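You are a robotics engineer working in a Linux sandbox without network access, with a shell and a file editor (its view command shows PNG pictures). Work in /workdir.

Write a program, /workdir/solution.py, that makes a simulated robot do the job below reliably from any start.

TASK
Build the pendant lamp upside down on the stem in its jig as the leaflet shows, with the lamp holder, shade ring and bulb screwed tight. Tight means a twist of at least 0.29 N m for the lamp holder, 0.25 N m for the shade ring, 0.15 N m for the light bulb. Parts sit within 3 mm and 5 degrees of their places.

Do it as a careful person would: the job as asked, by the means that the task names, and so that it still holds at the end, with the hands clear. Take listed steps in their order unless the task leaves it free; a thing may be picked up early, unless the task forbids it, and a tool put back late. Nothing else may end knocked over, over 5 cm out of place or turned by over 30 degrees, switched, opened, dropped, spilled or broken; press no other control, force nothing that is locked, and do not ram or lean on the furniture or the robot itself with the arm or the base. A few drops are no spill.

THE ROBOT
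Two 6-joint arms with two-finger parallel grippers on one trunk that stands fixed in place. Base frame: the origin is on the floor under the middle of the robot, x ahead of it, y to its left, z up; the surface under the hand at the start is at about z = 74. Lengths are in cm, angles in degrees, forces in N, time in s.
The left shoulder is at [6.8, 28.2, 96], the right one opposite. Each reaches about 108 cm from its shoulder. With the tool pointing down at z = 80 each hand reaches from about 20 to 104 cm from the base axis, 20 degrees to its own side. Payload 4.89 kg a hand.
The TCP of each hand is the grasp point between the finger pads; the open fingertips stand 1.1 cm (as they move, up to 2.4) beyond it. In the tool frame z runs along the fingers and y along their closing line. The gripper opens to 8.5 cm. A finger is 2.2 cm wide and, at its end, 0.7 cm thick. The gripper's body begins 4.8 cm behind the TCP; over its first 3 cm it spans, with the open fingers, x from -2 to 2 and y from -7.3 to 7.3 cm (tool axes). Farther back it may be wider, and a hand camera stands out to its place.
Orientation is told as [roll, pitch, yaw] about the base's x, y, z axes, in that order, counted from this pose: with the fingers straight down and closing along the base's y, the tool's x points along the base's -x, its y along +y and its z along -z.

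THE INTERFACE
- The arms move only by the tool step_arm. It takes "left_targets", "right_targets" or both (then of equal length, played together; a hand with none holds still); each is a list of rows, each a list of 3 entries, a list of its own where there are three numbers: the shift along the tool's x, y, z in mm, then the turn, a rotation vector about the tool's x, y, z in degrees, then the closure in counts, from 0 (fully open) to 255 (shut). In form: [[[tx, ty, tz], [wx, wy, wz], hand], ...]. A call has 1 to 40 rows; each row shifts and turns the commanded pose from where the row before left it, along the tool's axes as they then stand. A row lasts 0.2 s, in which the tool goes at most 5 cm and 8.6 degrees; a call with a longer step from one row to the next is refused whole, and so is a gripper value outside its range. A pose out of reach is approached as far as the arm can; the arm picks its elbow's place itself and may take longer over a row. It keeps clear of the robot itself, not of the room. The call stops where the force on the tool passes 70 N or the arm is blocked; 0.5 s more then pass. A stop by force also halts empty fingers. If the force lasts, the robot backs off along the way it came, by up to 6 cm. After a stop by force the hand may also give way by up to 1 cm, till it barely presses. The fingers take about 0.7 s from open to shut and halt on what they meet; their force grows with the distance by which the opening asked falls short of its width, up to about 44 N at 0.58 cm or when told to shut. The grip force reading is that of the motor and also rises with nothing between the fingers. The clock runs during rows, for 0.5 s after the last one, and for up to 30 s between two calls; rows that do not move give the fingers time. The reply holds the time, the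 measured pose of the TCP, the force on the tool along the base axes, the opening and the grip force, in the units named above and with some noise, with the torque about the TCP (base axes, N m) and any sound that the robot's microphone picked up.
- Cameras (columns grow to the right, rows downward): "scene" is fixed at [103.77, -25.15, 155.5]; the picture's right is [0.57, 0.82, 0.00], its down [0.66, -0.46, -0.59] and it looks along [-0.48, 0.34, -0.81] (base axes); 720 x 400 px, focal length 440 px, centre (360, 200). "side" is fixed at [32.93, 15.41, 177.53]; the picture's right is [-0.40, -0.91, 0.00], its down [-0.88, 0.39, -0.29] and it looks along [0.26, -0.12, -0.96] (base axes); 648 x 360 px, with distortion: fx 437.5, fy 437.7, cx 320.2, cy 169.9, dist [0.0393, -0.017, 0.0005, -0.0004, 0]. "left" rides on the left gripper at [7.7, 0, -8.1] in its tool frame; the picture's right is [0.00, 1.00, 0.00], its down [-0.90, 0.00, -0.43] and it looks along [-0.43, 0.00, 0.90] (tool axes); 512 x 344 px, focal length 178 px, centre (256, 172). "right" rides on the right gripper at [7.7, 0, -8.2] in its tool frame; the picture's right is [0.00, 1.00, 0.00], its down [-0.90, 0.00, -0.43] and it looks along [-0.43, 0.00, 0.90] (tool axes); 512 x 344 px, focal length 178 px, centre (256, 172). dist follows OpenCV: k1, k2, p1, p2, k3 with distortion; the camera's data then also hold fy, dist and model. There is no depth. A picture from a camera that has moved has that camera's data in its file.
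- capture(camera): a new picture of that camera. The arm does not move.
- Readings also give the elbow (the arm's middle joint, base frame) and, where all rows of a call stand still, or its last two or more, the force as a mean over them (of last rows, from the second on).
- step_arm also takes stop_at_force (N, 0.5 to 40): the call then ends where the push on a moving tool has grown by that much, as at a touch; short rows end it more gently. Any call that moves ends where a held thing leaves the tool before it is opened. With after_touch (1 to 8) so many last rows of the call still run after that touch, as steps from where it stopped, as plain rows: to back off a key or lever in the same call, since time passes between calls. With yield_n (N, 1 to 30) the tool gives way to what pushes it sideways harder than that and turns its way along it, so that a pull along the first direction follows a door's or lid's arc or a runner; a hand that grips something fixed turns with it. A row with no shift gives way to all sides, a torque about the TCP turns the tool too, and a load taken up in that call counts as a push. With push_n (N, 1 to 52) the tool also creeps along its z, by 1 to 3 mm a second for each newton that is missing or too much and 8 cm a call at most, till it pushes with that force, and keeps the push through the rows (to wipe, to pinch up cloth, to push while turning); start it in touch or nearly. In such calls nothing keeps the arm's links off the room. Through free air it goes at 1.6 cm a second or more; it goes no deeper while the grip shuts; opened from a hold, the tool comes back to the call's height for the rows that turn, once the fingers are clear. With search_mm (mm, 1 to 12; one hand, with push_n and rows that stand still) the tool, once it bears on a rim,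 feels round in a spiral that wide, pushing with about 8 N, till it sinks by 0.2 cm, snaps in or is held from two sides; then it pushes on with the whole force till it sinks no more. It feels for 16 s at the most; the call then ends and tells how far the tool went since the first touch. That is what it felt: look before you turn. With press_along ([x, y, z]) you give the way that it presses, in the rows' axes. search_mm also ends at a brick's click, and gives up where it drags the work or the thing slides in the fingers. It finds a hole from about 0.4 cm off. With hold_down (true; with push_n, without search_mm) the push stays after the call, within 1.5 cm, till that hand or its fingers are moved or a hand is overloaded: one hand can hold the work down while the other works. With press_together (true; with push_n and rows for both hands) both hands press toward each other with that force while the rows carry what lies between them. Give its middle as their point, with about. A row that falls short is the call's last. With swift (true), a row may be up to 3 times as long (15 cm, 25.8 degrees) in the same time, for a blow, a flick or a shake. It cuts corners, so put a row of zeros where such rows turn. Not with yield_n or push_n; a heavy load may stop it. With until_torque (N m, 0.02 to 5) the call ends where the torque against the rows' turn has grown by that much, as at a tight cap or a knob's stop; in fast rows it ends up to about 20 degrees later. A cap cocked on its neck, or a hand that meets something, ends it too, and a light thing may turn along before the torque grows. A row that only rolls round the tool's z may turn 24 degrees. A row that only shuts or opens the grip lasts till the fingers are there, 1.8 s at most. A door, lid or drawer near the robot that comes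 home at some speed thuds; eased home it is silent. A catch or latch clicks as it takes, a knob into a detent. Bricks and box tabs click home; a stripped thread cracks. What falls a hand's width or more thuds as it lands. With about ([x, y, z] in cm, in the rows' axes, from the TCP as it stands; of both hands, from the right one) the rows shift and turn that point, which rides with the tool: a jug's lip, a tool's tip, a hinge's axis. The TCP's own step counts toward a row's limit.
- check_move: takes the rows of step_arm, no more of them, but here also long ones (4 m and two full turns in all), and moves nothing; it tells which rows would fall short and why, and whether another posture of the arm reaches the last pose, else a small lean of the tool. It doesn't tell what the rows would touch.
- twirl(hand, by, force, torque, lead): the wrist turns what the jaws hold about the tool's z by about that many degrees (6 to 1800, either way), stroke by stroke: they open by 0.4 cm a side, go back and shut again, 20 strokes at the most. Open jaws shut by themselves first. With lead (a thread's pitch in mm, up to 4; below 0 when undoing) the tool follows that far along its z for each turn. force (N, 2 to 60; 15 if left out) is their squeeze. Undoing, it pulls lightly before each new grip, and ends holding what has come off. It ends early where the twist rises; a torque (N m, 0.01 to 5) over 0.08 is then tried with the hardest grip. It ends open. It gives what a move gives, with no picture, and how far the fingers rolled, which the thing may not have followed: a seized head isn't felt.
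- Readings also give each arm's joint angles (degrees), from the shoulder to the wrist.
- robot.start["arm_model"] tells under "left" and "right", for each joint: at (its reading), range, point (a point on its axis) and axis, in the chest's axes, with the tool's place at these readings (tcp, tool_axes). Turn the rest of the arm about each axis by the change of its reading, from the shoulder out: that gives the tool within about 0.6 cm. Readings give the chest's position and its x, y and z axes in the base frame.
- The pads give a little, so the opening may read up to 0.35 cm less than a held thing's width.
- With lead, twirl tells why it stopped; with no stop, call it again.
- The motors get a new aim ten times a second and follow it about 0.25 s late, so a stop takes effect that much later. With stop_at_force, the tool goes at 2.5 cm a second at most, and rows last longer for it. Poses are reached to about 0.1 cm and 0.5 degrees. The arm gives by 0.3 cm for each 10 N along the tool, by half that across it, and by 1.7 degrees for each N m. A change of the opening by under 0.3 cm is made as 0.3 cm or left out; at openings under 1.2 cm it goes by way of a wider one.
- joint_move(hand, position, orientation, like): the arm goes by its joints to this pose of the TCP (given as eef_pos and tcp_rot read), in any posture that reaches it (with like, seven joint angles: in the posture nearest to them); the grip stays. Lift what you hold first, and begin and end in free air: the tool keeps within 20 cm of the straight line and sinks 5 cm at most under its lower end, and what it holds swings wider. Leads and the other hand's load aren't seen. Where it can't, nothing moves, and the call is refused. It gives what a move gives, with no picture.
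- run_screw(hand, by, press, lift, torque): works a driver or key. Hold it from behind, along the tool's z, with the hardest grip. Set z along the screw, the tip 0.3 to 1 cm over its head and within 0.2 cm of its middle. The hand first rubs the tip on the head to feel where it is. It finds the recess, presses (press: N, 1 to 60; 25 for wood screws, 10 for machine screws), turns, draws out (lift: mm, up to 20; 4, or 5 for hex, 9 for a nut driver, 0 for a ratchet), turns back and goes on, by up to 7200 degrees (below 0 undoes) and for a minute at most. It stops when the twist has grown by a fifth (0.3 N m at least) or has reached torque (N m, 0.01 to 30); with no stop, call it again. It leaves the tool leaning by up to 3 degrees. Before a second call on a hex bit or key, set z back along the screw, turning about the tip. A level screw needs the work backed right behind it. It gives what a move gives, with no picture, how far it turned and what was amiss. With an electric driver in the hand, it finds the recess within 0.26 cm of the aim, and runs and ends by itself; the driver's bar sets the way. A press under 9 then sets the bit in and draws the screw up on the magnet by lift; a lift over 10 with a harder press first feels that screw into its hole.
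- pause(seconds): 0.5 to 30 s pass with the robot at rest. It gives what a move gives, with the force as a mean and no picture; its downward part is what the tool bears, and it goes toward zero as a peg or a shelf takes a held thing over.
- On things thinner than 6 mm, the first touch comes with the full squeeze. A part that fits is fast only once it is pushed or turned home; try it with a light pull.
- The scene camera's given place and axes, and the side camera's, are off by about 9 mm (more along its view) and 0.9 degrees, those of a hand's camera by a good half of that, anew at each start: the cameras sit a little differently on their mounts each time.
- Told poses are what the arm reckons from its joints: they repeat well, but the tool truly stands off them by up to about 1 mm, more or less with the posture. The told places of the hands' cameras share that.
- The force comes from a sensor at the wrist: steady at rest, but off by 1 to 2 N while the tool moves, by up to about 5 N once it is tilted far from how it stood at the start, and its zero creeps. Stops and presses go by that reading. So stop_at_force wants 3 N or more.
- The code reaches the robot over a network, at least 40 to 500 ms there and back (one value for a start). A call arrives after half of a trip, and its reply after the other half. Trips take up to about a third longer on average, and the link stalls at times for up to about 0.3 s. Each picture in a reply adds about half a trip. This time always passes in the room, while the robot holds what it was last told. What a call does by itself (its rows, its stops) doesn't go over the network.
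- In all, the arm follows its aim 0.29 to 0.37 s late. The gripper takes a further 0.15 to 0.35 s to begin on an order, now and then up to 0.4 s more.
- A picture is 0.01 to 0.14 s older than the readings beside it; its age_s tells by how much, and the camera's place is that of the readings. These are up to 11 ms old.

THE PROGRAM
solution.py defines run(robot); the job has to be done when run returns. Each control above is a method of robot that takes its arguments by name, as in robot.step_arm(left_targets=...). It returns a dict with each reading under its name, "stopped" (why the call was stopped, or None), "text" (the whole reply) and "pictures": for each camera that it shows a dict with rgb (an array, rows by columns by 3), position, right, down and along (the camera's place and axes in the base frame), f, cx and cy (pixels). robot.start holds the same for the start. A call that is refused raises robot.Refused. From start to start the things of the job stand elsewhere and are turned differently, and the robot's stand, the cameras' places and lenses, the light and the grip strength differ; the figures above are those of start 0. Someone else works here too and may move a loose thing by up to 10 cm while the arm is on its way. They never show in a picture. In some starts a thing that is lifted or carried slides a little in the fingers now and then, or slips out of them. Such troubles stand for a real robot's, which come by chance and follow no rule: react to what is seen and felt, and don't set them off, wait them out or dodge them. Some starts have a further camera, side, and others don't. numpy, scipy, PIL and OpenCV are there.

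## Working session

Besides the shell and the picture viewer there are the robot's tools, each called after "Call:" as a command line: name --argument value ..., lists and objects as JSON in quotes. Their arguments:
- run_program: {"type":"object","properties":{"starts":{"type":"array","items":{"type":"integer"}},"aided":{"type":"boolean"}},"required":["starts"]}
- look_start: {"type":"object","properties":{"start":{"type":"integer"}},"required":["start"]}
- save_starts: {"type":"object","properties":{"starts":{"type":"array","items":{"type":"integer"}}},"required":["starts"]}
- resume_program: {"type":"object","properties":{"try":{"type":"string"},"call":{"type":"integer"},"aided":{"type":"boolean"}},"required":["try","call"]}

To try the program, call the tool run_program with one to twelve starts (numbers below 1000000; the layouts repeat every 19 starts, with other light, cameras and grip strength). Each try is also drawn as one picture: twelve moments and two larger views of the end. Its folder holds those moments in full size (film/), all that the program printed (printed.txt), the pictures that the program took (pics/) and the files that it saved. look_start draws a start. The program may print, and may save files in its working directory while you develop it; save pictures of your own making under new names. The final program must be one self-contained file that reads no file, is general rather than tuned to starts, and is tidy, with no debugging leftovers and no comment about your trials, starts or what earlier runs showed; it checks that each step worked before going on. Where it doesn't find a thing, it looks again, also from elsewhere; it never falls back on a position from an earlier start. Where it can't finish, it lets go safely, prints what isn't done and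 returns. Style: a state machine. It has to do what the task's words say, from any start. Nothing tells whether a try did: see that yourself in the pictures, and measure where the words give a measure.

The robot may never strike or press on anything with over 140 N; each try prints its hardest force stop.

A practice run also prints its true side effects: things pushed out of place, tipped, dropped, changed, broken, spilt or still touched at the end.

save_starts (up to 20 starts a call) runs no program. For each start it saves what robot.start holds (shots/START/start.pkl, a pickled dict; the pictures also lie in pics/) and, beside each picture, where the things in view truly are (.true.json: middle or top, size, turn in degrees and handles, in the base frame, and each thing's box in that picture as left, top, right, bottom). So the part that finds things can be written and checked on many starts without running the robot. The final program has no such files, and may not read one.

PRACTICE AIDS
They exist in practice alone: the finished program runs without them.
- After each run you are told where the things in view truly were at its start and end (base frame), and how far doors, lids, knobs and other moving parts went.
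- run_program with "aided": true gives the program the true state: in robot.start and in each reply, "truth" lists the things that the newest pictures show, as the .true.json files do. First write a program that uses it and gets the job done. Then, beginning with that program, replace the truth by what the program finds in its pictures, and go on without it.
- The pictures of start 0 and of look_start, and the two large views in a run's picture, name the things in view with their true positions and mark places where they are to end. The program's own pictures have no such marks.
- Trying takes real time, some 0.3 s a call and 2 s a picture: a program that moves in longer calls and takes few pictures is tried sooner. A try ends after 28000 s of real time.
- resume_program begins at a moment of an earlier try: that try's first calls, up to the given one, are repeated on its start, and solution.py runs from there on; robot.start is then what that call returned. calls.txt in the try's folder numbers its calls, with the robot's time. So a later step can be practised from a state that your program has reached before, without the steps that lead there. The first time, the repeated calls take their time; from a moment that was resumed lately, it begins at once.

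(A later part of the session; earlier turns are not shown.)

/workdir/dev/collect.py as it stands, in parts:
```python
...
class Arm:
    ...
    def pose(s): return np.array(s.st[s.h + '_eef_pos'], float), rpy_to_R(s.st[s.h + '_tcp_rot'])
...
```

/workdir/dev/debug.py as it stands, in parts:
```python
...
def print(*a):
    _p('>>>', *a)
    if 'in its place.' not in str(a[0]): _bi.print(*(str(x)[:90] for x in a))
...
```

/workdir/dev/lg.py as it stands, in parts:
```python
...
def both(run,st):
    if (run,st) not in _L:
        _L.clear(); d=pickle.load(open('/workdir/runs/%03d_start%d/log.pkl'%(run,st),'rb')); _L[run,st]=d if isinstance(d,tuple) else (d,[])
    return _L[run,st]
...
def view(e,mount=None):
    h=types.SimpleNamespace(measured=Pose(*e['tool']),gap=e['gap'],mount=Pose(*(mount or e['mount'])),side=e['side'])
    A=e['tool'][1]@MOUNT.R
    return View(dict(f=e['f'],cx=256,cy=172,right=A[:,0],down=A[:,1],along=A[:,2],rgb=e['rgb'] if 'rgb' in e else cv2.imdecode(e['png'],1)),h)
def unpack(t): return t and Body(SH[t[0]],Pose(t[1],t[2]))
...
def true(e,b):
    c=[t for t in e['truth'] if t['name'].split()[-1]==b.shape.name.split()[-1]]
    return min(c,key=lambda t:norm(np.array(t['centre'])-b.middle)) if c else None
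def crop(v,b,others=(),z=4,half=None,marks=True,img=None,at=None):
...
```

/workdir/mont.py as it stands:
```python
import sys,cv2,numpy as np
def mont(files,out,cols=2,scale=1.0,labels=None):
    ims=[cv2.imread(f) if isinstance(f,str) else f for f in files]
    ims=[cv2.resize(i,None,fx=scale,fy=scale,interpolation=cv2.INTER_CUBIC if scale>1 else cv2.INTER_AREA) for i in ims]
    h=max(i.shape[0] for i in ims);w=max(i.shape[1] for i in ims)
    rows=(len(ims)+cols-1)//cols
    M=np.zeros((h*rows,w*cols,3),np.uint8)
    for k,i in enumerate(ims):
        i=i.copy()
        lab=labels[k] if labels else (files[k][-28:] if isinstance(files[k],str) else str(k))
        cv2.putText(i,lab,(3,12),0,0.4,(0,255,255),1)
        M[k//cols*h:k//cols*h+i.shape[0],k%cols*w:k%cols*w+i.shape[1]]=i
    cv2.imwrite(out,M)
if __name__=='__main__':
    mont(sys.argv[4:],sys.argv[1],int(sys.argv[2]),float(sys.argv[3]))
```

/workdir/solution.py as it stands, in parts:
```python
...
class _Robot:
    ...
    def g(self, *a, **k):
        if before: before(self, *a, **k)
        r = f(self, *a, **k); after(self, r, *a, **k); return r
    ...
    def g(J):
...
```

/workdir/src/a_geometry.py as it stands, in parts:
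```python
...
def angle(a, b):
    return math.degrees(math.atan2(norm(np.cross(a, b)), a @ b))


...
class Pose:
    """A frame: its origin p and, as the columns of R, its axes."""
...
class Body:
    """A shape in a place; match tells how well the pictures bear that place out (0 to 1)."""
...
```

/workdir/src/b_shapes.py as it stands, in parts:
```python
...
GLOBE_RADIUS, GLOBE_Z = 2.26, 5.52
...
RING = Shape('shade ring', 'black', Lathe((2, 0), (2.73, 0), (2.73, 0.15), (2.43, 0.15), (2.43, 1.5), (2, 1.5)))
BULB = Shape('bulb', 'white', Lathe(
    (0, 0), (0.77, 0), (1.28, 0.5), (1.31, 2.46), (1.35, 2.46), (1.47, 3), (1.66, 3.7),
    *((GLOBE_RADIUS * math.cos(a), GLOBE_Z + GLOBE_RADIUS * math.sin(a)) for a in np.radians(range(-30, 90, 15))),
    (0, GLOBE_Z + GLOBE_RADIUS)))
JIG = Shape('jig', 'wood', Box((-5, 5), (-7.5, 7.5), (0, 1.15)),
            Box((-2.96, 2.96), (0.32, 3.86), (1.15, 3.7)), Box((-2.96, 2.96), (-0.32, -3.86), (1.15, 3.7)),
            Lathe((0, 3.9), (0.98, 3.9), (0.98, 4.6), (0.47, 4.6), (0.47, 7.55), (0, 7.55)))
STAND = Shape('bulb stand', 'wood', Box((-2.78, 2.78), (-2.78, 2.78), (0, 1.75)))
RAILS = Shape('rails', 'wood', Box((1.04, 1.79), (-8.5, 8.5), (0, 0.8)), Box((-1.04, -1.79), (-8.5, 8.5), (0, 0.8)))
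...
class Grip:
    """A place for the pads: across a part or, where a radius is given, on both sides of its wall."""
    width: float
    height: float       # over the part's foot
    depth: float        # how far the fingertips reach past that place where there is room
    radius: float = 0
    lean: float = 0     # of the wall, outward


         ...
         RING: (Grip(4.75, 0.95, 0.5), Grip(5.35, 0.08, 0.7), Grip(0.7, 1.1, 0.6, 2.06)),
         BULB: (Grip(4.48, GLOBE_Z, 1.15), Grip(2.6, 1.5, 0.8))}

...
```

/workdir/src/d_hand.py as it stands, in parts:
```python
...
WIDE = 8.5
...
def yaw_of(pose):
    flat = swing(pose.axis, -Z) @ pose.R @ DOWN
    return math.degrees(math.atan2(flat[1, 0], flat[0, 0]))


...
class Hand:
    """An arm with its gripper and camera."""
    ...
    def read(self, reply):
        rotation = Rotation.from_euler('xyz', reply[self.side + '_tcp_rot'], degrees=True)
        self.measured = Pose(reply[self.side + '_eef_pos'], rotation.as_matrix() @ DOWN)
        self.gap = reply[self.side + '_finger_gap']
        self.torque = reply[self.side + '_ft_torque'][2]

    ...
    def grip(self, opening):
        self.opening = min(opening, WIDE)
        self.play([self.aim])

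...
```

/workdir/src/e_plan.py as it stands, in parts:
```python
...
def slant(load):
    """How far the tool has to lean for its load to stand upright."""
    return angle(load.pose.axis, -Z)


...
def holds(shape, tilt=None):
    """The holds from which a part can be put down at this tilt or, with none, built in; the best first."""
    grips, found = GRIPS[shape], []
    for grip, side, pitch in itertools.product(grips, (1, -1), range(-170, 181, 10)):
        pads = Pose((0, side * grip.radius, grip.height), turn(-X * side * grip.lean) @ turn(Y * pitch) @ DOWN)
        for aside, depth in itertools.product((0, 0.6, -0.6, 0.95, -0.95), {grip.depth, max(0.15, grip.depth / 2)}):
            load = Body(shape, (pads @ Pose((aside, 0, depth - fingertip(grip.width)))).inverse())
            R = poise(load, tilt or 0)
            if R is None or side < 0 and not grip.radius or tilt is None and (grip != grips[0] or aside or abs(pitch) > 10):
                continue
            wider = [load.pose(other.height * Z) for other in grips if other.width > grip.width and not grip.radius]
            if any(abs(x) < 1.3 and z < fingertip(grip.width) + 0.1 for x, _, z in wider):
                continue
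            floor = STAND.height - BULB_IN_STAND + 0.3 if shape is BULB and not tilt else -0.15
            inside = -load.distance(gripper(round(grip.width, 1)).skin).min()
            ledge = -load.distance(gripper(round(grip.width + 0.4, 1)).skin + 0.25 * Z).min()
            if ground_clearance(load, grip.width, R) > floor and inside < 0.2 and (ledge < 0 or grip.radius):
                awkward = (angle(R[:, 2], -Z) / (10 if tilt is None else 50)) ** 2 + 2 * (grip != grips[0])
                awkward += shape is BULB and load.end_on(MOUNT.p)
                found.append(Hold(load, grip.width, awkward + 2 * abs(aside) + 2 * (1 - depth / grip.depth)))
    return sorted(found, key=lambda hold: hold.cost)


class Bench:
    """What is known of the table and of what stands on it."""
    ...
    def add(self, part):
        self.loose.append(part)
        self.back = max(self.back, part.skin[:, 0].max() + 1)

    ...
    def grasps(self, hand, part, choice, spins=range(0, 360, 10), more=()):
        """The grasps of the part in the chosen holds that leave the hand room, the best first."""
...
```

```bash
cd /workdir && cat dev/lg.py dev/debug.py; ls runs | tail -30; cat dev/t9.py dev/t10.py dev/t11.py
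```

```text
"""Helpers for the debug logs."""
import pickle,glob,sys,types,numpy as np,cv2
sys.path.insert(0,'/workdir')
from mont import mont
np.set_printoptions(suppress=True,precision=2,linewidth=200)
for f in sorted(glob.glob('/workdir/src/[a-f]_*.py')): exec(compile(open(f).read(),f,'exec'))
SH={s.name:s for s in (SPACER,CUP,HOLDER,WASHER,SHADE,RING,BULB,JIG,STAND,RAILS)}
_L={}
def both(run,st):
    if (run,st) not in _L:
        _L.clear(); d=pickle.load(open('/workdir/runs/%03d_start%d/log.pkl'%(run,st),'rb')); _L[run,st]=d if isinstance(d,tuple) else (d,[])
    return _L[run,st]
def log(run,st): return both(run,st)[0]
def view(e,mount=None):
    h=types.SimpleNamespace(measured=Pose(*e['tool']),gap=e['gap'],mount=Pose(*(mount or e['mount'])),side=e['side'])
    A=e['tool'][1]@MOUNT.R
    return View(dict(f=e['f'],cx=256,cy=172,right=A[:,0],down=A[:,1],along=A[:,2],rgb=e['rgb'] if 'rgb' in e else cv2.imdecode(e['png'],1)),h)
def unpack(t): return t and Body(SH[t[0]],Pose(t[1],t[2]))
def bodies(e,k): return [Body(SH[n],Pose(p,R)) for n,p,R in e['bodies'][k]]
def held(e): n,p,R=e['load']; return Body(SH[n],Pose(*e['tool'])@Pose(p,R))
def true(e,b):
    c=[t for t in e['truth'] if t['name'].split()[-1]==b.shape.name.split()[-1]]
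    return min(c,key=lambda t:norm(np.array(t['centre'])-b.middle)) if c else None
def crop(v,b,others=(),z=4,half=None,marks=True,img=None,at=None):
    c=v.pixels(b.middle if at is None else at); half=half or int(1.15*b.shape.reach*v.f/norm(b.middle-v.camera.p))+4
    z=400/(2*half); M=np.array([[z,0,200-z*c[0]],[0,z,200-z*c[1]]])
    im=cv2.warpAffine((v.rgb if img is None else np.dstack([img*255]*3)).astype(np.uint8),M,(400,400),flags=cv2.INTER_CUBIC)
    if marks:
        l=outline(v,b,others)
        for uv,r in zip(l.uv,l.rim): cv2.circle(im,tuple(np.round((M[:,:2]@uv+M[:,2])*16).astype(int)),16,(255,0,255) if r else (0,255,255),-1,cv2.LINE_AA,4)
    return np.ascontiguousarray(im[...,::-1])


# ---- development logging and fault injection (not part of the program)
import pickle as _pickle, traceback as _tb, time as _time, builtins as _bi
np.set_printoptions(suppress=True, precision=2, linewidth=200)
_INJECT = __INJECT__
_LOG = []; _ST = dict(n=0, t=0, truth=[], state='', dropped={}); _TXT = []; _FINDS = []
def _p(*a): _TXT.append(' '.join(map(str, a)))
def print(*a):
    _p('>>>', *a)
    if 'in its place.' not in str(a[0]): _bi.print(*(str(x)[:90] for x in a))
class _Robot:
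    def __init__(s, r):
        s._r = r; s.start = r.start; s.Refused = r.Refused
        s.rng = np.random.default_rng(int(r.start['pictures']['left']['rgb'][:50].sum()) + _INJECT.get('seed', 0))
    def inject(s, kw):
        J = _ST['job']; h = J.hand; key = h.side + '_targets'
        if not (_ST.get('carry') and h.load and key in kw and len(kw[key]) > 6): return None
        name = h.load.shape.name
        if _ST['dropped'].get(J.done, 0) >= _INJECT.get('times', 1) or _ST['state'] not in _INJECT.get('states', ('mount',)): return None
        if s.rng.random() > _INJECT.get(name, 0): return None
        rows = kw[key]; n = len(rows); k = max(2, min(n - 1, n - int(s.rng.uniform(*_INJECT.get('before', (2, 9))))))
        _ST['dropped'][J.done] = _ST['dropped'].get(J.done, 0) + 1
        wide = max(0, int(255 * (1 - (h.gap + 1.0) / 8.5)))
        s._r.step_arm(**{key: rows[:k] + [[[0, 0, 0], [0, 0, 0], wide]] * 2})
        r = dict(s._r.step_arm(**{key: [[[0, 0, 0], [0, 0, 0], wide]]})); r['stopped'] = 'stopped: the held thing left the tool (injected)'
        _ST['n'] += 1; _p('   INJECTED DROP of', name, 'at', h.held.middle, '->', r[h.side + '_eef_pos'], 'row', k, 'of', n)
        return r
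    def __getattr__(s, k):
        f = getattr(s._r, k)
        def call(**kw):
            _ST['n'] += 1; r = (k == 'step_arm' and _INJECT and s.inject(kw)) or f(**kw); _ST['t'] = r.get('time_s', _ST['t']); _ST['truth'] = r.get('truth', [])
            if k == 'check_move' and 'short' in r['text']: _p('      check:', r['text'][:110])
            if k in ('step_arm', 'pause'):
                h = next((a[:-8] for a in kw if a.endswith('_targets')), _ST.get('h', 'left')); _ST['h'] = h
                opt = {a: b for a, b in kw.items() if not a.endswith('_targets') and a != 'press_along'}
                extra = [l[:260] for l in r['text'].split('\n') if not l.startswith(('left_', 'right_', 'chest', 'time_s', 'left joints', 'right joints')) and 'as much as was asked' not in l and 'grew by the amount' not in l]
                _p('   #%d %.0fs %s n%d %s %s %s F%s T%s g%.2f/%.0f %s %s' % (_ST['n'], _ST['t'], h[0], len(kw.get(h + '_targets', [])), opt or '', r[h + '_eef_pos'], r[h + '_tcp_rot'], r[h + '_ft_force'], r[h + '_ft_torque'], r[h + '_finger_gap'], r[h + '_finger_force'], 'STOP' if r['stopped'] else '', ' | '.join(extra)))
            return r
        return call
def _fmt(b): return 'None' if b is None else '%s mid %s axis %s tilt %.1f m%.2f' % (b.shape.name, b.middle, b.pose.axis, b.tilt, b.match)
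def _true(b):
    if b is None: return ''
    c = [t for t in _ST['truth'] if t['name'].split()[-1] == b.shape.name.split()[-1]]
    if not c: return ''
    t = min(c, key=lambda t: norm(np.array(t['centre']) - b.middle)); return ' ERR %s truetilt %s' % (b.middle - t['centre'], t['tilt'])
def _wrap(cls, name, after, before=None):
    f = getattr(cls, name)
    def g(self, *a, **k):
        if before: before(self, *a, **k)
        r = f(self, *a, **k); after(self, r, *a, **k); return r
    setattr(cls, name, g)
def _pack(b): return (b.shape.name, b.pose.p, b.pose.R)
def _looked(hand, v):
    J = _ST['job']; v.index = len(_LOG); B = J.bench
    _LOG.append(dict(n=_ST['n'], state=_ST['state'], side=hand.side, png=cv2.imencode('.png', v.rgb.astype(np.uint8))[1], f=v.f, tool=(v.tool.p, v.tool.R), gap=hand.gap, mount=(hand.mount.p, hand.mount.R), truth=_ST['truth'], done=J.done,
                     load=hand.load and _pack(hand.load), table=B.table, jig=hand.jig and (hand.jig.p, hand.jig.R),
                     bodies=dict(fixtures=[_pack(b) for b in (B.jig, B.stand, B.rails) if b], loose=[_pack(b) for b in B.loose], built=[_pack(b) for b in B.built])))
    _p('   LOOK %d' % (len(_LOG) - 1))
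_wrap(Hand, 'look', _looked)
_wrap(Job, 'travel', lambda J, r, h, g: _ST.update(carry=False), lambda J, h, g: _ST.update(carry=True))
_wrap(Job, 'weigh_up_load', lambda J, r: _p('   LOAD', J.hand.load.middle, 'moved', J.hand.load.middle - _ST['load'].middle, '%.1f' % angle(J.hand.load.pose.axis, _ST['load'].pose.axis), _true(J.hand.held)), lambda J: _ST.update(load=J.hand.load))
_wrap(Job, 'realign', lambda J, r, v: _p('   REALIGN', _fmt(J.part), _true(J.part), 'grasp', r and '%.1f' % r.cost))
_wrap(Job, 'let_go', lambda J, r, b: None, lambda J, b: _p('   LETGO height %.2f seat %.2f' % (J.height(), J.step.seat)))
_wrap(Job, 'track_down', lambda J, r, s: _p('   TRACKED', _fmt(r), _true(r)))
_find_near, _stray, _borne = find_near, stray_colour, borne_out
def find_near(views, shape, spot, others, guesses=()):
    t0 = _time.process_time(); r = _find_near(views, shape, spot, others, guesses)
    _FINDS.append(dict(views=[v.index for v in views], over=[v.index for v in _ST['job'].views], shape=shape.name, spot=spot, others=[_pack(b) for b in others], guesses=[_pack(b) for b in guesses], found=r and _pack(r)))
    _p('   NEAR', len(_FINDS) - 1, spot, _fmt(r), _true(r), 'cpu %.1f' % (_time.process_time() - t0)); return r
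def stray_colour(views, shape, others, table):
    r = _stray(views, shape, others, table); _p('   STRAY', shape.name, *r); return r
def borne_out(views, body, others):
    r = _borne(views, body, others); f = settle(views, body, others, TIGHT)
    if not r or _ST['state'] == 'inspect': _p('   BORNE', r, len(views), _fmt(f), 'moved', f.middle - body.middle, _true(body))
    return r
def _state(name):
    f = getattr(Job, name)
    def g(J):
        _ST['state'] = name; _ST['job'] = J; _ST['carry'] = False; t0 = _time.process_time()
        _p('== %s (call %d, %.0fs, step %d)' % (name, _ST['n'], _ST['t'], J.done))
        r = f(J)
        if name == 'calibrate':
            for h in J.hands: _p('   jig', h.side, h.jig.p, 'mount', MOUNT.local(h.mount.p))
            for b in J.bench.others(): _p('   found', _fmt(b))
        if name == 'choose' and r is State.PICK:
            G = J.grasp; _p('   ERRAND', J.hand.side, _fmt(J.part), J.destination.name, 'yaw %.0f lean %.0f slant %.0f width %.1f open %.1f cost %.2f/%.2f' % (yaw_of(G.tool), angle(G.tool.axis, -Z), slant(G.hold.load), G.hold.width, G.opening, G.hold.cost, G.cost))
        if _time.process_time() - t0 > 3: _p('   cpu %.1f' % (_time.process_time() - t0))
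        return r
    setattr(Job, name, g)
for _s in State:
    if _s is not State.DONE: _state(_s.name.lower())
_run = run
def run(robot):
    try: _run(_Robot(robot))
    except Exception: _p(_tb.format_exc()); _bi.print(_tb.format_exc()[-600:])
    finally: _pickle.dump((_LOG, _FINDS), open('log.pkl', 'wb')); open('log.txt', 'w').write('\n'.join(_TXT) + '\n')
018_start41
018_start42
018_start43
018_start44
018_start45
018_start46
018_start47
018_start48
018_start49
019_start39
019_start42
020_start1
020_start11
020_start14
020_start3
020_start39
020_start42
020_start6
020_start8
021_start14
021_start3
021_start8
022_start39
022_start8
023_start10
023_start2
023_start4
023_start5
023_start7
023_start9
from lg import *
L=log(19,39)
ims=[]
for i in (45,46,47,48,49,77,78,89,99,100):
    e=L[i]; v=view(e)
    if e['load']: b=held(e)
    else: b=[b for b in bodies(e,'loose') if b.shape is BULB][0]
    print(i,e['state'],b.middle,b.tilt,true(e,b))
    ims.append(crop(v,b,half=55)); 
    if i in (47,77): ims.append(crop(v,b,half=55,marks=False))
cv2.imwrite('/tmp/m.png',np.vstack([np.hstack(ims[i:i+4]) for i in (0,4,8)]))
from lg import *
import time
for st in (39,42):
  L=log(19,st)
  for i,e in enumerate(L):
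    if e['state'] not in('pick','inspect') or e['load']: continue
    loose=bodies(e,'loose'); v=view(e)
    b=min(loose,key=lambda b:norm(b.middle-v.tool(4*Z)))
    if i>150 and st==39: break
    oth=[o for o in loose+bodies(e,'built')+bodies(e,'fixtures') if o is not b]
    f=settle([v],b,oth,TIGHT); t=true(e,b)
    print(st,i,e['state'],b.shape.name,'m%.2f ev %.0f n %d'%(f.match,evidence([v],f,oth)[0],len(outline(v,f,oth).uv)),'moved %.2f'%norm(f.middle-b.middle),'trueoff',t and '%.2f'%norm(b.middle-t['centre']),borne_out([v],b,oth))
from lg import *
import glob,re,sys
rows=[]
for d in sorted(glob.glob('/workdir/runs/0*_start*')):
  run,st=map(int,re.findall(r'(\d+)_start(\d+)',d)[0])
  if run<int(sys.argv[1]): continue
  L=log(run,st)
  for i,e in enumerate(L):
    if e['state']!='mount' or e['done'] not in (3,4,5,6,7): continue
    v=view(e); h=held(e); built=bodies(e,'built'); jig=Pose(*e['jig'])
    h=in_fingers(v,h,built)
    t=true(e,h); 
    if not t or abs(t['tilt']%180)>3 : continue
    H=Body(HOLDER,Pose(jig.p+6.7*Z)); oth=[h]+[b for b in built if b.shape is not HOLDER]
    tj=np.array([62,round(jig.p[1]/5)*5,0]); trel=(np.array(t['centre'])-tj)[:2]
    out=[(h.middle-jig.p)[:2]-trel]
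    for sp in ((.2,.2,.02,.1,.1,.1),(.2,.2,.1,.1,.1,.1)):
        f=settle([v],H,oth,sp,reaches=(3,2,1.5,1.5)); out.append((h.middle-f.middle)[:2]-trel)
    h2=settle([v],h,built,(.2,.2,.05,.3,.3,.3),reaches=(2,1.5,1.5)); f=settle([v],H,oth,(.2,.2,.05,.1,.1,.1),reaches=(3,2,1.5,1.5)); out.append((h2.middle-f.middle)[:2]-trel)
    print(run,st,i,h.shape.name[:8].ljust(8),e['side'][0],'yaw %4.0f'%yaw_of(v.tool),'true',trel,'err',*out,'m%.2f'%f.match,'dz %.2f'%(f.middle-H.middle)[2])
    rows.append((h.shape.name,np.array(out)))
for n in sorted({r[0] for r in rows}):
    a=np.array([r[1] for r in rows if r[0]==n]); print(n,len(a),'mean',*a.mean(0),'rms',*np.sqrt((a**2).mean(0)))
```

```bash
cd /workdir && ls runs/023_start4; tail -60 runs/023_start4/log.txt | cut -c1-220
```

```text
calls.txt
film
film.png
log.pkl
log.txt
pics
printed.txt
solution.py
   #996 1796s r n13  [52.06, -45.98, 108.04] [-0.2, 0.2, 0.3] F[-1.2, 0.2, -0.6] T[-0.02, -0.2, 0.0] g8.48/0  
   #997 1798s l n7  [62.0, 35.98, 108.07] [-0.1, 0.1, 0.1] F[-0.3, -1.5, -0.7] T[0.16, -0.02, 0.0] g8.52/0  
   #998 1799s l n1  [61.99, 35.98, 108.06] [-0.1, 0.1, 0.1] F[-0.2, -1.5, -0.8] T[0.16, -0.01, 0.01] g8.52/0  
   LOOK 217
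   #1000 1802s l n10  [61.98, 11.94, 108.05] [-0.2, 0.1, 0.1] F[-0.6, -1.4, -1.0] T[0.16, -0.05, 0.03] g8.52/0  
   #1001 1803s l n1  [61.98, 11.96, 108.05] [-0.2, 0.1, 0.1] F[-0.1, -1.1, -0.9] T[0.12, -0.01, 0.04] g8.52/0  
   LOOK 218
== search (call 1002, 1803s, step 7)
   STRAY bulb [63.83  3.83 86.59] [ 68.62 -59.13  83.66] [67.79 58.7  84.86] [ 84.57 -42.05  86.27]
   #1004 1809s l n18  [63.88, 6.2, 95.3] [0.0, -11.8, -89.7] F[-0.6, -1.5, -0.4] T[0.19, -0.06, 0.04] g8.52/0  
   #1005 1810s l n1  [63.88, 6.21, 95.31] [0.0, -11.8, -89.6] F[-0.5, -1.4, -0.5] T[0.17, -0.06, 0.05] g8.52/0  
   LOOK 219
   #1008 1814s l n17  [61.46, 3.82, 95.31] [0.0, -11.9, 0.0] F[-0.5, -1.1, 0.2] T[0.12, -0.05, 0.05] g8.52/0  
   #1009 1815s l n1  [61.47, 3.82, 95.33] [0.0, -11.9, 0.0] F[-0.6, -1.0, 0.0] T[0.11, -0.07, 0.05] g8.52/0  
   LOOK 220
   #1012 1819s l n17  [63.82, 1.38, 95.29] [0.1, -12.3, 90.2] F[0.0, -1.5, -0.6] T[0.2, 0.01, 0.01] g8.52/0  
   #1013 1820s l n1  [63.82, 1.38, 95.31] [0.1, -12.3, 90.2] F[0.2, -1.3, -0.7] T[0.18, 0.04, 0.01] g8.52/0  
   LOOK 221
   NEAR 17 [63.83  3.83 86.59] bulb mid [64.12  3.52 86.04] axis [-0.81  0.55  0.22] tilt 77.4 m0.64  ERR [ 0.02 -0.08  0.14] truetilt 79 cpu 4.1
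   TRACKED bulb mid [64.12  3.52 86.04] axis [-0.81  0.55  0.22] tilt 77.4 m0.64  ERR [ 0.02 -0.08  0.14] truetilt 79
   cpu 5.8
== choose (call 1014, 1820s, step 7)
>>> CHOOSE: no way is seen to take the bulb
== recover (call 1014, 1820s, step 7)
== survey (call 1014, 1820s, step 7)
   #1015 1841s l n18  [51.92, 45.91, 108.06] [0.1, 0.0, 0.1] F[-0.5, -1.5, -1.2] T[0.2, -0.08, 0.0] g8.52/0  
   #1016 1843s r n7  [55.01, -35.94, 108.06] [0.0, 0.2, 25.0] F[-0.9, 0.0, -0.2] T[0.0, -0.15, -0.02] g8.48/0  
   #1017 1844s r n1  [55.01, -35.96, 108.07] [0.0, 0.2, 25.0] F[-0.7, 0.4, -0.2] T[-0.05, -0.14, -0.02] g8.48/0  
   LOOK 222
   #1019 1846s r n10  [54.92, -11.93, 108.03] [0.0, 0.2, 25.0] F[-1.3, -0.3, -0.1] T[0.06, -0.23, -0.02] g8.48/0  
   #1020 1847s r n1  [54.92, -11.96, 108.04] [0.0, 0.2, 25.0] F[-1.3, -0.2, -0.3] T[0.05, -0.21, -0.01] g8.48/0  
   LOOK 223
   #1022 1851s r n12  [52.02, -45.99, 108.03] [-0.1, 0.1, 0.0] F[-1.2, -0.4, 0.3] T[0.06, -0.19, -0.01] g8.48/0  
   #1023 1853s l n7  [54.94, 35.91, 108.01] [0.0, 0.0, -24.6] F[-0.6, -1.2, -0.6] T[0.14, -0.09, 0.03] g8.52/0  
   #1024 1854s l n1  [54.93, 35.92, 108.02] [0.0, 0.0, -24.6] F[-0.5, -1.1, -0.5] T[0.11, -0.07, 0.03] g8.52/0  
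   LOOK 224
   #1026 1856s l n10  [54.98, 11.85, 108.01] [0.0, 0.0, -24.6] F[-0.8, -1.2, -0.6] T[0.14, -0.09, 0.0] g8.52/0  
   #1027 1857s l n1  [54.98, 11.88, 108.01] [-0.1, 0.0, -24.6] F[-0.9, -1.1, -0.6] T[0.12, -0.11, 0.0] g8.52/0  
   LOOK 225
== search (call 1028, 1857s, step 7)
   STRAY bulb [ 61.39 -58.79  86.36] [64.1   3.71 86.36] [ 39.61 -25.57  83.86] [60.79 58.4  87.27] [ 39.16 -28.86  80.44] [ 58.   -59.57  84.02]
   #1030 1862s l n15  [64.12, 6.04, 95.07] [-0.1, -11.9, -89.8] F[-0.7, -1.5, -0.7] T[0.17, -0.09, 0.06] g8.52/0  
   #1031 1863s l n1  [64.12, 6.04, 95.08] [-0.1, -11.9, -89.8] F[-0.8, -1.3, -0.2] T[0.17, -0.1, 0.06] g8.52/0  
   LOOK 226
   #1034 1868s l n17  [61.7, 3.62, 95.08] [0.1, -11.9, -0.1] F[-0.9, -0.7, 0.1] T[0.08, -0.1, 0.01] g8.52/0  
   #1035 1868s l n1  [61.72, 3.62, 95.09] [0.1, -11.9, -0.1] F[-0.5, -0.8, -0.1] T[0.09, -0.07, 0.02] g8.52/0  
   LOOK 227
   #1038 1873s l n17  [64.15, 1.22, 95.07] [0.1, -12.2, 90.0] F[-0.4, -0.8, -0.2] T[0.08, -0.04, 0.01] g8.52/0  
   #1039 1874s l n1  [64.15, 1.22, 95.09] [0.1, -12.2, 90.0] F[-0.4, -1.0, -0.2] T[0.1, -0.04, 0.0] g8.52/0  
   LOOK 228
   NEAR 18 [64.1   3.71 86.36] bulb mid [64.13  3.53 86.04] axis [-0.81  0.54  0.22] tilt 77.4 m0.62  ERR [ 0.03 -0.07  0.14] truetilt 79 cpu 4.1
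   TRACKED bulb mid [64.13  3.53 86.04] axis [-0.81  0.54  0.22] tilt 77.4 m0.62  ERR [ 0.03 -0.07  0.14] truetilt 79
   cpu 5.5
== choose (call 1040, 1874s, step 7)
>>> CHOOSE: no way is seen to take the bulb
== recover (call 1040, 1874s, step 7)
== finish (call 1040, 1874s, step 7)
   #1041 1894s l n18  [51.86, 45.85, 108.04] [-0.1, 0.1, 0.1] F[-0.4, -0.9, -0.9] T[0.11, -0.04, 0.01] g8.52/0  
   #1042 1895s l n2  [52.04, 45.95, 108.1] [-0.1, 0.1, 0.2] F[-0.7, -1.5, -0.9] T[0.17, -0.09, 0.01] g8.52/0  
>>> Not built in: bulb
```

```bash
cd /workdir/dev && cat > t12.py <<'EOF'
from lg import *
ims=[]
for st in (4,9):
    L,F=both(23,st)
    f=[f for f in F if f['shape']=='bulb' and f['found']][-1]
    b=unpack(f['found']); oth=[unpack(o) for o in f['others']]
    print(st,b.middle,b.pose.axis,'globe',b.pose(GLOBE_Z*Z),'foot',b.pose.p,[ (o.shape.name,o.pose.p) for o in oth])
    for i in f['views']:
        v=view(L[i]); ims.append(crop(v,b,oth,half=100))
cv2.imwrite('/tmp/m.png',np.vstack([np.hstack(ims[i:i+3]) for i in (0,3)]))
EOF
OMP_NUM_THREADS=1 timeout 300 python3 t12.py
```

```text
4 [64.13  3.53 86.04] [-0.81  0.54  0.22] globe [62.81  4.4  86.41] foot [67.3   1.43 85.21] [('jig', array([62.02, -0.04, 74.04])), ('bulb stand', array([ 62.45, -30.06,  74.04])), ('rails', array([ 51.48, -23.75,  74.04])), ('spacer', array([62.02, -0.02, 78.69])), ('cup', array([62.02, -0.02, 80.49])), ('lamp holder', array([62.02, -0.02, 80.79])), ('washer', array([62.02, -0.07, 83.04])), ('shade', array([62.02, -0.02, 83.54])), ('washer', array([62.02, -0.07, 83.77])), ('shade ring', array([62.02, -0.07, 84.17]))]
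9 [62.12  0.88 85.94] [-0.98 -0.05  0.16] globe [60.52  0.8  86.22] foot [65.96  1.09 85.32] [('jig', array([61.96,  4.99, 74.01])), ('bulb stand', array([ 62.29, -25.  ,  74.02])), ('rails', array([ 51.31, -18.4 ,  74.02])), ('spacer', array([61.98,  5.  , 78.61])), ('cup', array([61.98,  5.  , 80.41])), ('lamp holder', array([61.98,  5.  , 80.71])), ('washer', array([61.93,  4.99, 83.07])), ('shade', array([61.98,  5.  , 83.46])), ('washer', array([61.93,  4.99, 83.8 ])), ('shade ring', array([61.93,  4.99, 84.2 ]))]
```

View /tmp/m.png

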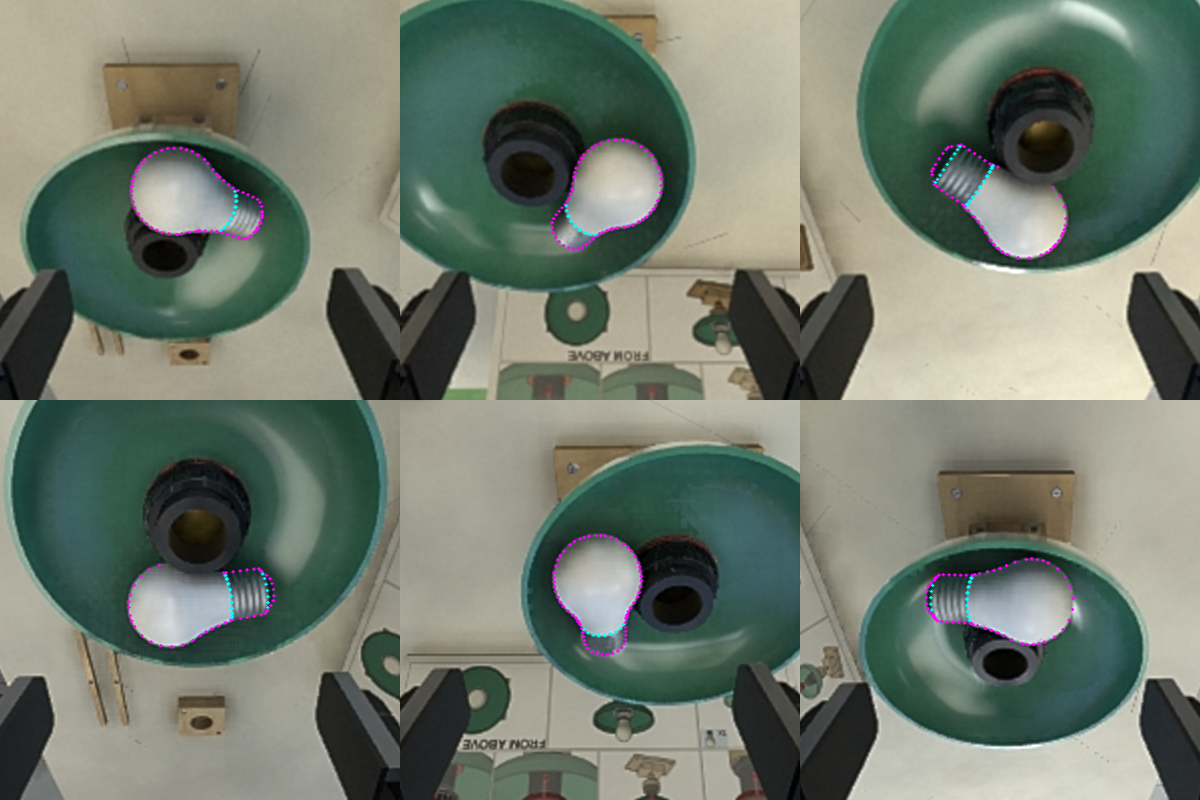

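```bash
cd /workdir && python3 - <<'EOF'
import re
p='src/b_shapes.py'; s=open(p).read()
s=s.replace("    lean: float = 0     # of the wall, outward","    lean: float = 0     # of the pads, outward from the part's axis")
s=s.replace("BULB: (Grip(4.48, GLOBE_Z, 1.15), Grip(2.6, 1.5, 0.8))}","BULB: (Grip(4.48, GLOBE_Z, 1.15), Grip(2.6, 1.5, 0.8), Grip(4.52, GLOBE_Z, 1.15, 0, 25))}")
open(p,'w').write(s)
p='src/e_plan.py'; s=open(p).read()
s=s.replace("side < 0 and not grip.radius or tilt is None","side < 0 and not (grip.radius or grip.lean) or tilt is None")
open(p,'w').write(s)
EOF
cat >> dev/lg.py <<'EOF'
def fake_hand(side):
    h=Hand.__new__(Hand); h.side=side; h.sign=1 if side=='left' else -1; h.load=None; h.gap=WIDE; return h
def fake_bench(e,others):
    b=Bench(); b.table=e['table']; fx={x.shape:x for x in others}
    b.jig,b.stand,b.rails=fx.get(JIG),fx.get(STAND),fx.get(RAILS); b.built=[x for x in others if x.shape not in (JIG,STAND,RAILS)]; return b
EOF
cd dev; cat > t13.py <<'EOF'
from lg import *
import time
for st in (4,9):
    L,F=both(23,st)
    f=[f for f in F if f['shape']=='bulb' and f['found']][-1]
    b=unpack(f['found']); oth=[unpack(o) for o in f['others']]
    B=fake_bench(L[f['views'][0]],oth); B.add(b)
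    for tilt in (0,79.7):
      for side in ('left','right'):
        t0=time.time(); H=holds(BULB,tilt)
        gs=list(itertools.islice(B.grasps(fake_hand(side),b,H),4))
        print(st,tilt,side,len(H),'%.1fs'%(time.time()-t0),[('c%.1f/%.1f w%.2f o%.1f yaw%.0f lean%.0f slant%.0f'%(g.hold.cost,g.cost,g.hold.width,g.opening,yaw_of(g.tool),angle(g.tool.axis,-Z),slant(g.hold.load))) for g in gs])
EOF
OMP_NUM_THREADS=1 timeout 500 python3 t13.py
```

```text
4 0 left 212 5.5s ['c3.8/9.2 w4.52 o6.7 yaw114 lean32 slant46', 'c4.2/9.3 w4.52 o6.7 yaw115 lean23 slant54', 'c4.8/9.7 w4.52 o6.7 yaw-66 lean32 slant46', 'c5.2/9.8 w4.52 o6.7 yaw-65 lean23 slant54']
4 0 right 212 5.0s ['c3.8/9.2 w4.52 o6.7 yaw114 lean32 slant46', 'c4.2/9.4 w4.52 o6.7 yaw115 lean23 slant54', 'c4.8/9.8 w4.52 o6.7 yaw-66 lean32 slant46', 'c5.2/9.9 w4.52 o6.7 yaw-65 lean23 slant54']
4 79.7 left 418 14.7s ['c4.2/5.9 w4.52 o6.7 yaw-64 lean26 slant81', 'c2.0/6.1 w4.52 o6.7 yaw-64 lean26 slant81', 'c2.0/6.2 w4.52 o6.7 yaw-66 lean21 slant72', 'c4.2/6.5 w4.52 o6.7 yaw116 lean26 slant81']
4 79.7 right 418 13.7s ['c4.2/6.0 w4.52 o6.7 yaw-64 lean26 slant81', 'c2.0/6.1 w4.52 o6.7 yaw-64 lean26 slant81', 'c2.0/6.2 w4.52 o6.7 yaw-66 lean21 slant72', 'c4.2/6.5 w4.52 o6.7 yaw116 lean26 slant81']
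9 0 left 212 4.0s ['c6.7/12.3 w4.52 o5.8 yaw31 lean37 slant46', 'c6.5/12.3 w4.52 o5.8 yaw32 lean47 slant38', 'c5.8/12.7 w4.52 o5.3 yaw32 lean47 slant38', 'c6.1/12.8 w4.52 o5.3 yaw27 lean32 slant54']
9 0 right 212 4.0s ['c6.7/12.3 w4.52 o5.8 yaw31 lean37 slant46', 'c6.5/12.3 w4.52 o5.8 yaw32 lean47 slant38', 'c5.8/12.7 w4.52 o5.3 yaw32 lean47 slant38', 'c6.1/12.8 w4.52 o5.3 yaw27 lean32 slant54']
9 79.7 left 418 9.1s ['c4.2/6.5 w4.52 o6.7 yaw33 lean25 slant81', 'c4.9/6.5 w4.52 o6.7 yaw33 lean25 slant81', 'c4.9/6.7 w4.52 o6.7 yaw31 lean31 slant90', 'c4.2/7.2 w4.52 o6.7 yaw35 lean22 slant72']
9 79.7 right 418 9.4s ['c4.2/6.5 w4.52 o6.7 yaw33 lean25 slant81', 'c4.9/6.5 w4.52 o6.7 yaw33 lean25 slant81', 'c4.9/6.7 w4.52 o6.7 yaw31 lean31 slant90', 'c4.2/7.2 w4.52 o6.7 yaw35 lean22 slant72']
```

```bash
cd /workdir && grep -n "NEAR\|TRACKED\|>>>\|INJECTED\|ERRAND" runs/023_start7/log.txt | cut -c1-200 | head -70; cd dev; cat > t12.py <<'EOF'
from lg import *
ims=[]
L,F=both(23,7)
for k in (8,14):
    f=F[k]; oth=[unpack(o) for o in f['others']]
    b=Body(RING,Pose(f['spot']))
    print(k,f['spot'],f['views'],true(L[f['views'][0]],b))
    for i in f['views']:
        v=view(L[i]); im=crop(v,b,oth,half=60,marks=False,at=np.array([62.2,-8.5,86.3])); ims.append((255*(im/255.)**0.6).astype(np.uint8))
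cv2.imwrite('/tmp/m.png',np.vstack([np.hstack(ims[i:i+3]) for i in (0,3)]))
EOF
OMP_NUM_THREADS=1 timeout 300 python3 t12.py
```

```text
60:   ERRAND right spacer mid [ 54.68 -16.94  74.91] axis [-0. -0.  1.] tilt 0.0 m0.62 MOUNT yaw 20 lean 0 slant 0 width 2.4 open 4.6 cost 0.00/0.20
78:   INJECTED DROP of spacer at [ 54.66 -16.86  77.4 ] -> [59.47, -8.94, 84.62] row 11 of 17
80:>>> MOUNT: the spacer has slipped out of the fingers
109:   NEAR 0 [ 56.52 -15.04  75.02] spacer mid [ 56.5  -15.21  75.12] axis [-0.2  -0.98  0.  ] tilt 89.9 m0.82  ERR [ 0.1  -0.01  0.02] truetilt 90 cpu 1.8
110:   TRACKED spacer mid [ 56.5  -15.21  75.16] axis [-0.2  -0.98 -0.  ] tilt 90.0 m0.81  ERR [ 0.1  -0.01  0.06] truetilt 90
113:   ERRAND right spacer mid [ 56.5  -15.21  75.16] axis [-0.2  -0.98 -0.  ] tilt 90.0 m0.81 PUT_DOWN yaw 78 lean 40 slant 50 width 2.4 open 4.6 cost 2.00/3.42
144:   ERRAND right spacer mid [ 69.1  -23.08  74.92] axis [-0. -0.  1.] tilt 0.2 m1.00 MOUNT yaw -0 lean 0 slant 0 width 2.4 open 4.6 cost 0.00/0.00
176:>>> The spacer is in its place.
178:   ERRAND right cup mid [50.25 -8.99 75.  ] axis [ 0. -0.  1.] tilt 0.0 m0.68 MOUNT yaw 0 lean 0 slant 0 width 5.8 open 8.0 cost 0.00/0.00
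196:   INJECTED DROP of cup at [50.21 -9.04 77.46] -> [56.71, -6.85, 85.57] row 9 of 15
198:>>> MOUNT: the cup has slipped out of the fingers
227:   NEAR 1 [48.9  -5.88 80.56] cup mid [46.92 -6.69 75.  ] axis [-0.05 -0.2  -0.98] tilt 168.3 m0.62  ERR [0.12 0.01 0.  ] truetilt 180 cpu 5.1
228:   TRACKED cup mid [46.92 -6.69 75.58] axis [-0.05 -0.2  -0.98] tilt 168.3 m0.62  ERR [0.12 0.01 0.58] truetilt 180
231:   ERRAND right cup mid [46.92 -6.69 75.58] axis [-0.05 -0.2  -0.98] tilt 168.3 m0.62 PUT_DOWN yaw 68 lean 48 slant 120 width 5.8 open 8.0 cost 1.00/2.62
237:>>> PICK: the cup is no longer where it was
267:   NEAR 2 [46.88 -6.69 75.52] cup mid [46.9  -6.7  75.01] axis [-0.02  0.   -1.  ] tilt 179.1 m0.77  ERR [ 0.1  -0.    0.01] truetilt 180 cpu 5.4
268:   TRACKED cup mid [46.91 -6.7  75.01] axis [-0.  0. -1.] tilt 180.0 m0.77  ERR [ 0.11 -0.    0.01] truetilt 180
271:   ERRAND right cup mid [46.91 -6.7  75.01] axis [-0.  0. -1.] tilt 180.0 m0.77 PUT_DOWN yaw -40 lean 60 slant 120 width 5.8 open 8.0 cost 2.20/4.09
324:   NEAR 3 [45.72 12.2  75.55] cup mid [45.97 12.25 74.97] axis [-0. -0.  1.] tilt 0.2 m0.89  ERR [ 0.07  0.05 -0.03] truetilt 0 cpu 5.0
325:   TRACKED cup mid [45.96 12.25 74.99] axis [-0. -0.  1.] tilt 0.0 m0.90  ERR [ 0.06  0.05 -0.01] truetilt 0
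328:   ERRAND left cup mid [45.96 12.25 74.99] axis [-0. -0.  1.] tilt 0.0 m0.90 MOUNT yaw -0 lean 0 slant 0 width 5.8 open 8.0 cost 0.00/0.00
361:>>> The cup is in its place.
363:   ERRAND left lamp holder mid [53.3  33.81 77.01] axis [-0. -0.  1.] tilt 0.0 m0.68 MOUNT yaw -0 lean 0 slant 0 width 3.8 open 6.0 cost 0.00/0.00
382:   INJECTED DROP of lamp holder at [53.42 33.8  79.51] -> [61.02, -0.88, 90.06] row 31 of 36
384:>>> MOUNT: the lamp holder has slipped out of the fingers
413:   NEAR 4 [57.46  6.55 76.55] lamp holder mid [57.12  6.37 76.37] axis [ 0.49  0.85 -0.19] tilt 100.9 m0.73  ERR [ 0.12 -0.03 -0.03] truetilt 101 cpu 5.6
414:   TRACKED lamp holder mid [57.12  6.38 76.41] axis [ 0.49  0.86 -0.17] tilt 100.0 m0.71  ERR [ 0.12 -0.02  0.01] truetilt 101
417:   ERRAND left lamp holder mid [57.12  6.38 76.41] axis [ 0.49  0.86 -0.17] tilt 100.0 m0.71 PUT_DOWN yaw 58 lean 51 slant 50 width 5.2 open 7.4 cost 3.00/4.61
449:   ERRAND left lamp holder mid [51.03 12.9  77.01] axis [0. 0. 1.] tilt 0.1 m1.00 MOUNT yaw -0 lean 0 slant 0 width 3.8 open 6.0 cost 0.00/0.00
521:>>> The lamp holder is in its place.
524:   ERRAND right washer mid [ 51.46 -24.71  74.8 ] axis [-0.01  0.01  1.  ] tilt 1.1 m0.85 MOUNT yaw -63 lean 1 slant 0 width 5.5 open 7.7 cost 0.00/0.63
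543:   INJECTED DROP of washer at [ 51.51 -24.72  77.43] -> [61.47, -6.22, 90.17] row 22 of 25
545:>>> MOUNT: the washer has slipped out of the fingers
575:   NEAR 5 [61.24 -5.68 86.29] washer mid [61.61 -6.28 85.62] axis [ 0.31  0.85 -0.42] tilt 115.0 m0.65  ERR [0.01 0.02 0.02] truetilt 65 cpu 3.1
576:   TRACKED washer mid [61.61 -6.28 85.62] axis [ 0.31  0.85 -0.42] tilt 115.0 m0.65  ERR [0.01 0.02 0.02] truetilt 65
579:   ERRAND right washer mid [61.61 -6.28 85.62] axis [ 0.31  0.85 -0.42] tilt 115.0 m0.65 MOUNT yaw 24 lean 59 slant 10 width 5.5 open 7.7 cost 1.00/2.63
612:>>> The washer is in its place.
614:   ERRAND right bulb mid [ 75.47 -18.37  75.95] axis [-0.12  0.98  0.18] tilt 79.7 m0.68 STAND yaw 88 lean 35 slant 50 width 4.5 open 6.7 cost 2.20/3.60
651:   ERRAND left shade mid [66.55 16.19 75.81] axis [0. 0. 1.] tilt 0.0 m0.73 MOUNT yaw 0 lean 18 slant 18 width 0.6 open 2.8 cost 3.24/3.37
669:   INJECTED DROP of shade at [66.59 16.19 78.58] -> [64.0, 11.23, 92.23] row 18 of 26
671:>>> MOUNT: the shade has slipped out of the fingers
700:   NEAR 6 [67.23  2.47 76.86] shade mid [63.32  6.85 76.39] axis [-0.    0.14  0.99] tilt 7.8 m0.90  ERR [ 0.02 -0.05 -0.01] truetilt 8 cpu 7.7
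701:   TRACKED shade mid [63.32  6.85 76.39] axis [-0.    0.14  0.99] tilt 7.8 m0.90  ERR [ 0.02 -0.05 -0.01] truetilt 8
704:   ERRAND left shade mid [63.32  6.85 76.39] axis [-0.    0.14  0.99] tilt 7.8 m0.90 MOUNT yaw 0 lean 26 slant 18 width 0.6 open 2.8 cost 3.24/3.51
737:>>> The shade is in its place.
741:   ERRAND right washer mid [ 53.46 -38.6   74.59] axis [ 0.02 -0.16  0.99] tilt 9.2 m0.86 MOUNT yaw -63 lean 9 slant 0 width 5.5 open 7.7 cost 0.00/0.82
760:   INJECTED DROP of washer at [ 53.41 -38.67  76.91] -> [60.63, -10.35, 90.42] row 28 of 34
762:>>> MOUNT: the washer has slipped out of the fingers
792:   NEAR 7 [ 62.7  -10.22  84.99] washer mid [60.81 -9.38 84.86] axis [0.09 0.31 0.95] tilt 18.6 m0.90  ERR [0.01 0.02 0.06] truetilt 17 cpu 3.2
793:   TRACKED washer mid [60.81 -9.38 84.86] axis [0.09 0.31 0.95] tilt 18.6 m0.90  ERR [0.01 0.02 0.06] truetilt 17
796:   ERRAND right washer mid [60.81 -9.38 84.86] axis [0.09 0.31 0.95] tilt 18.6 m0.90 MOUNT yaw 74 lean 19 slant 0 width 5.5 open 7.7 cost 0.00/3.82
828:>>> The washer is in its place.
830:   ERRAND right shade ring mid [ 62.16 -20.88  74.76] axis [-0.  0.  1.] tilt 0.0 m0.64 MOUNT yaw 0 lean 0 slant 0 width 4.8 open 7.0 cost 0.00/0.06
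848:   INJECTED DROP of shade ring at [ 62.14 -21.08  77.24] -> [62.05, -8.11, 91.14] row 21 of 26
850:>>> MOUNT: the shade ring has slipped out of the fingers
880:   NEAR 8 [61.51 -7.27 87.16] None  cpu 4.4
892:   NEAR 9 [39.45 -9.64 88.38] None  cpu 5.0
903:   NEAR 10 [62.07 -5.01 85.01] None  cpu 3.7
916:   NEAR 11 [52.7  56.14 83.27] None  cpu 4.8
927:   NEAR 12 [38.67 47.95 88.95] None  cpu 4.9
939:   NEAR 13 [39.13 -6.58 88.56] None  cpu 5.1
940:   TRACKED None 
941:>>> SEARCH: the shade ring is not to be found
971:   NEAR 14 [60.61 -7.57 86.67] None  cpu 4.6
983:   NEAR 15 [ 39.03 -11.44  87.76] None  cpu 5.1
994:   NEAR 16 [ 83.55 -15.2   89.71] None  cpu 5.2
1007:   NEAR 17 [38.84 26.31 89.68] None  cpu 5.0
1019:   NEAR 18 [62.07 -5.01 85.01] None  cpu 3.7
1027:   NEAR 19 [62.05 -8.11 76.01] None  cpu 1.9
1028:   TRACKED None 
8 [61.51 -7.27 87.16] [147, 148, 149] {'name': 'shade ring', 'centre': [62.2, -8.5, 86.3], 'size': [5.5, 5.5, 1.5], 'yaw': 173.0, 'tilt': 35, 'foot_top_z': [83.8, 88.8]}
14 [60.61 -7.57 86.67] [169, 170, 171] {'name': 'shade ring', 'centre': [62.2, -8.5, 86.3], 'size': [5.5, 5.5, 1.5], 'yaw': 173.0, 'tilt': 35, 'foot_top_z': [83.8, 88.8]}
```

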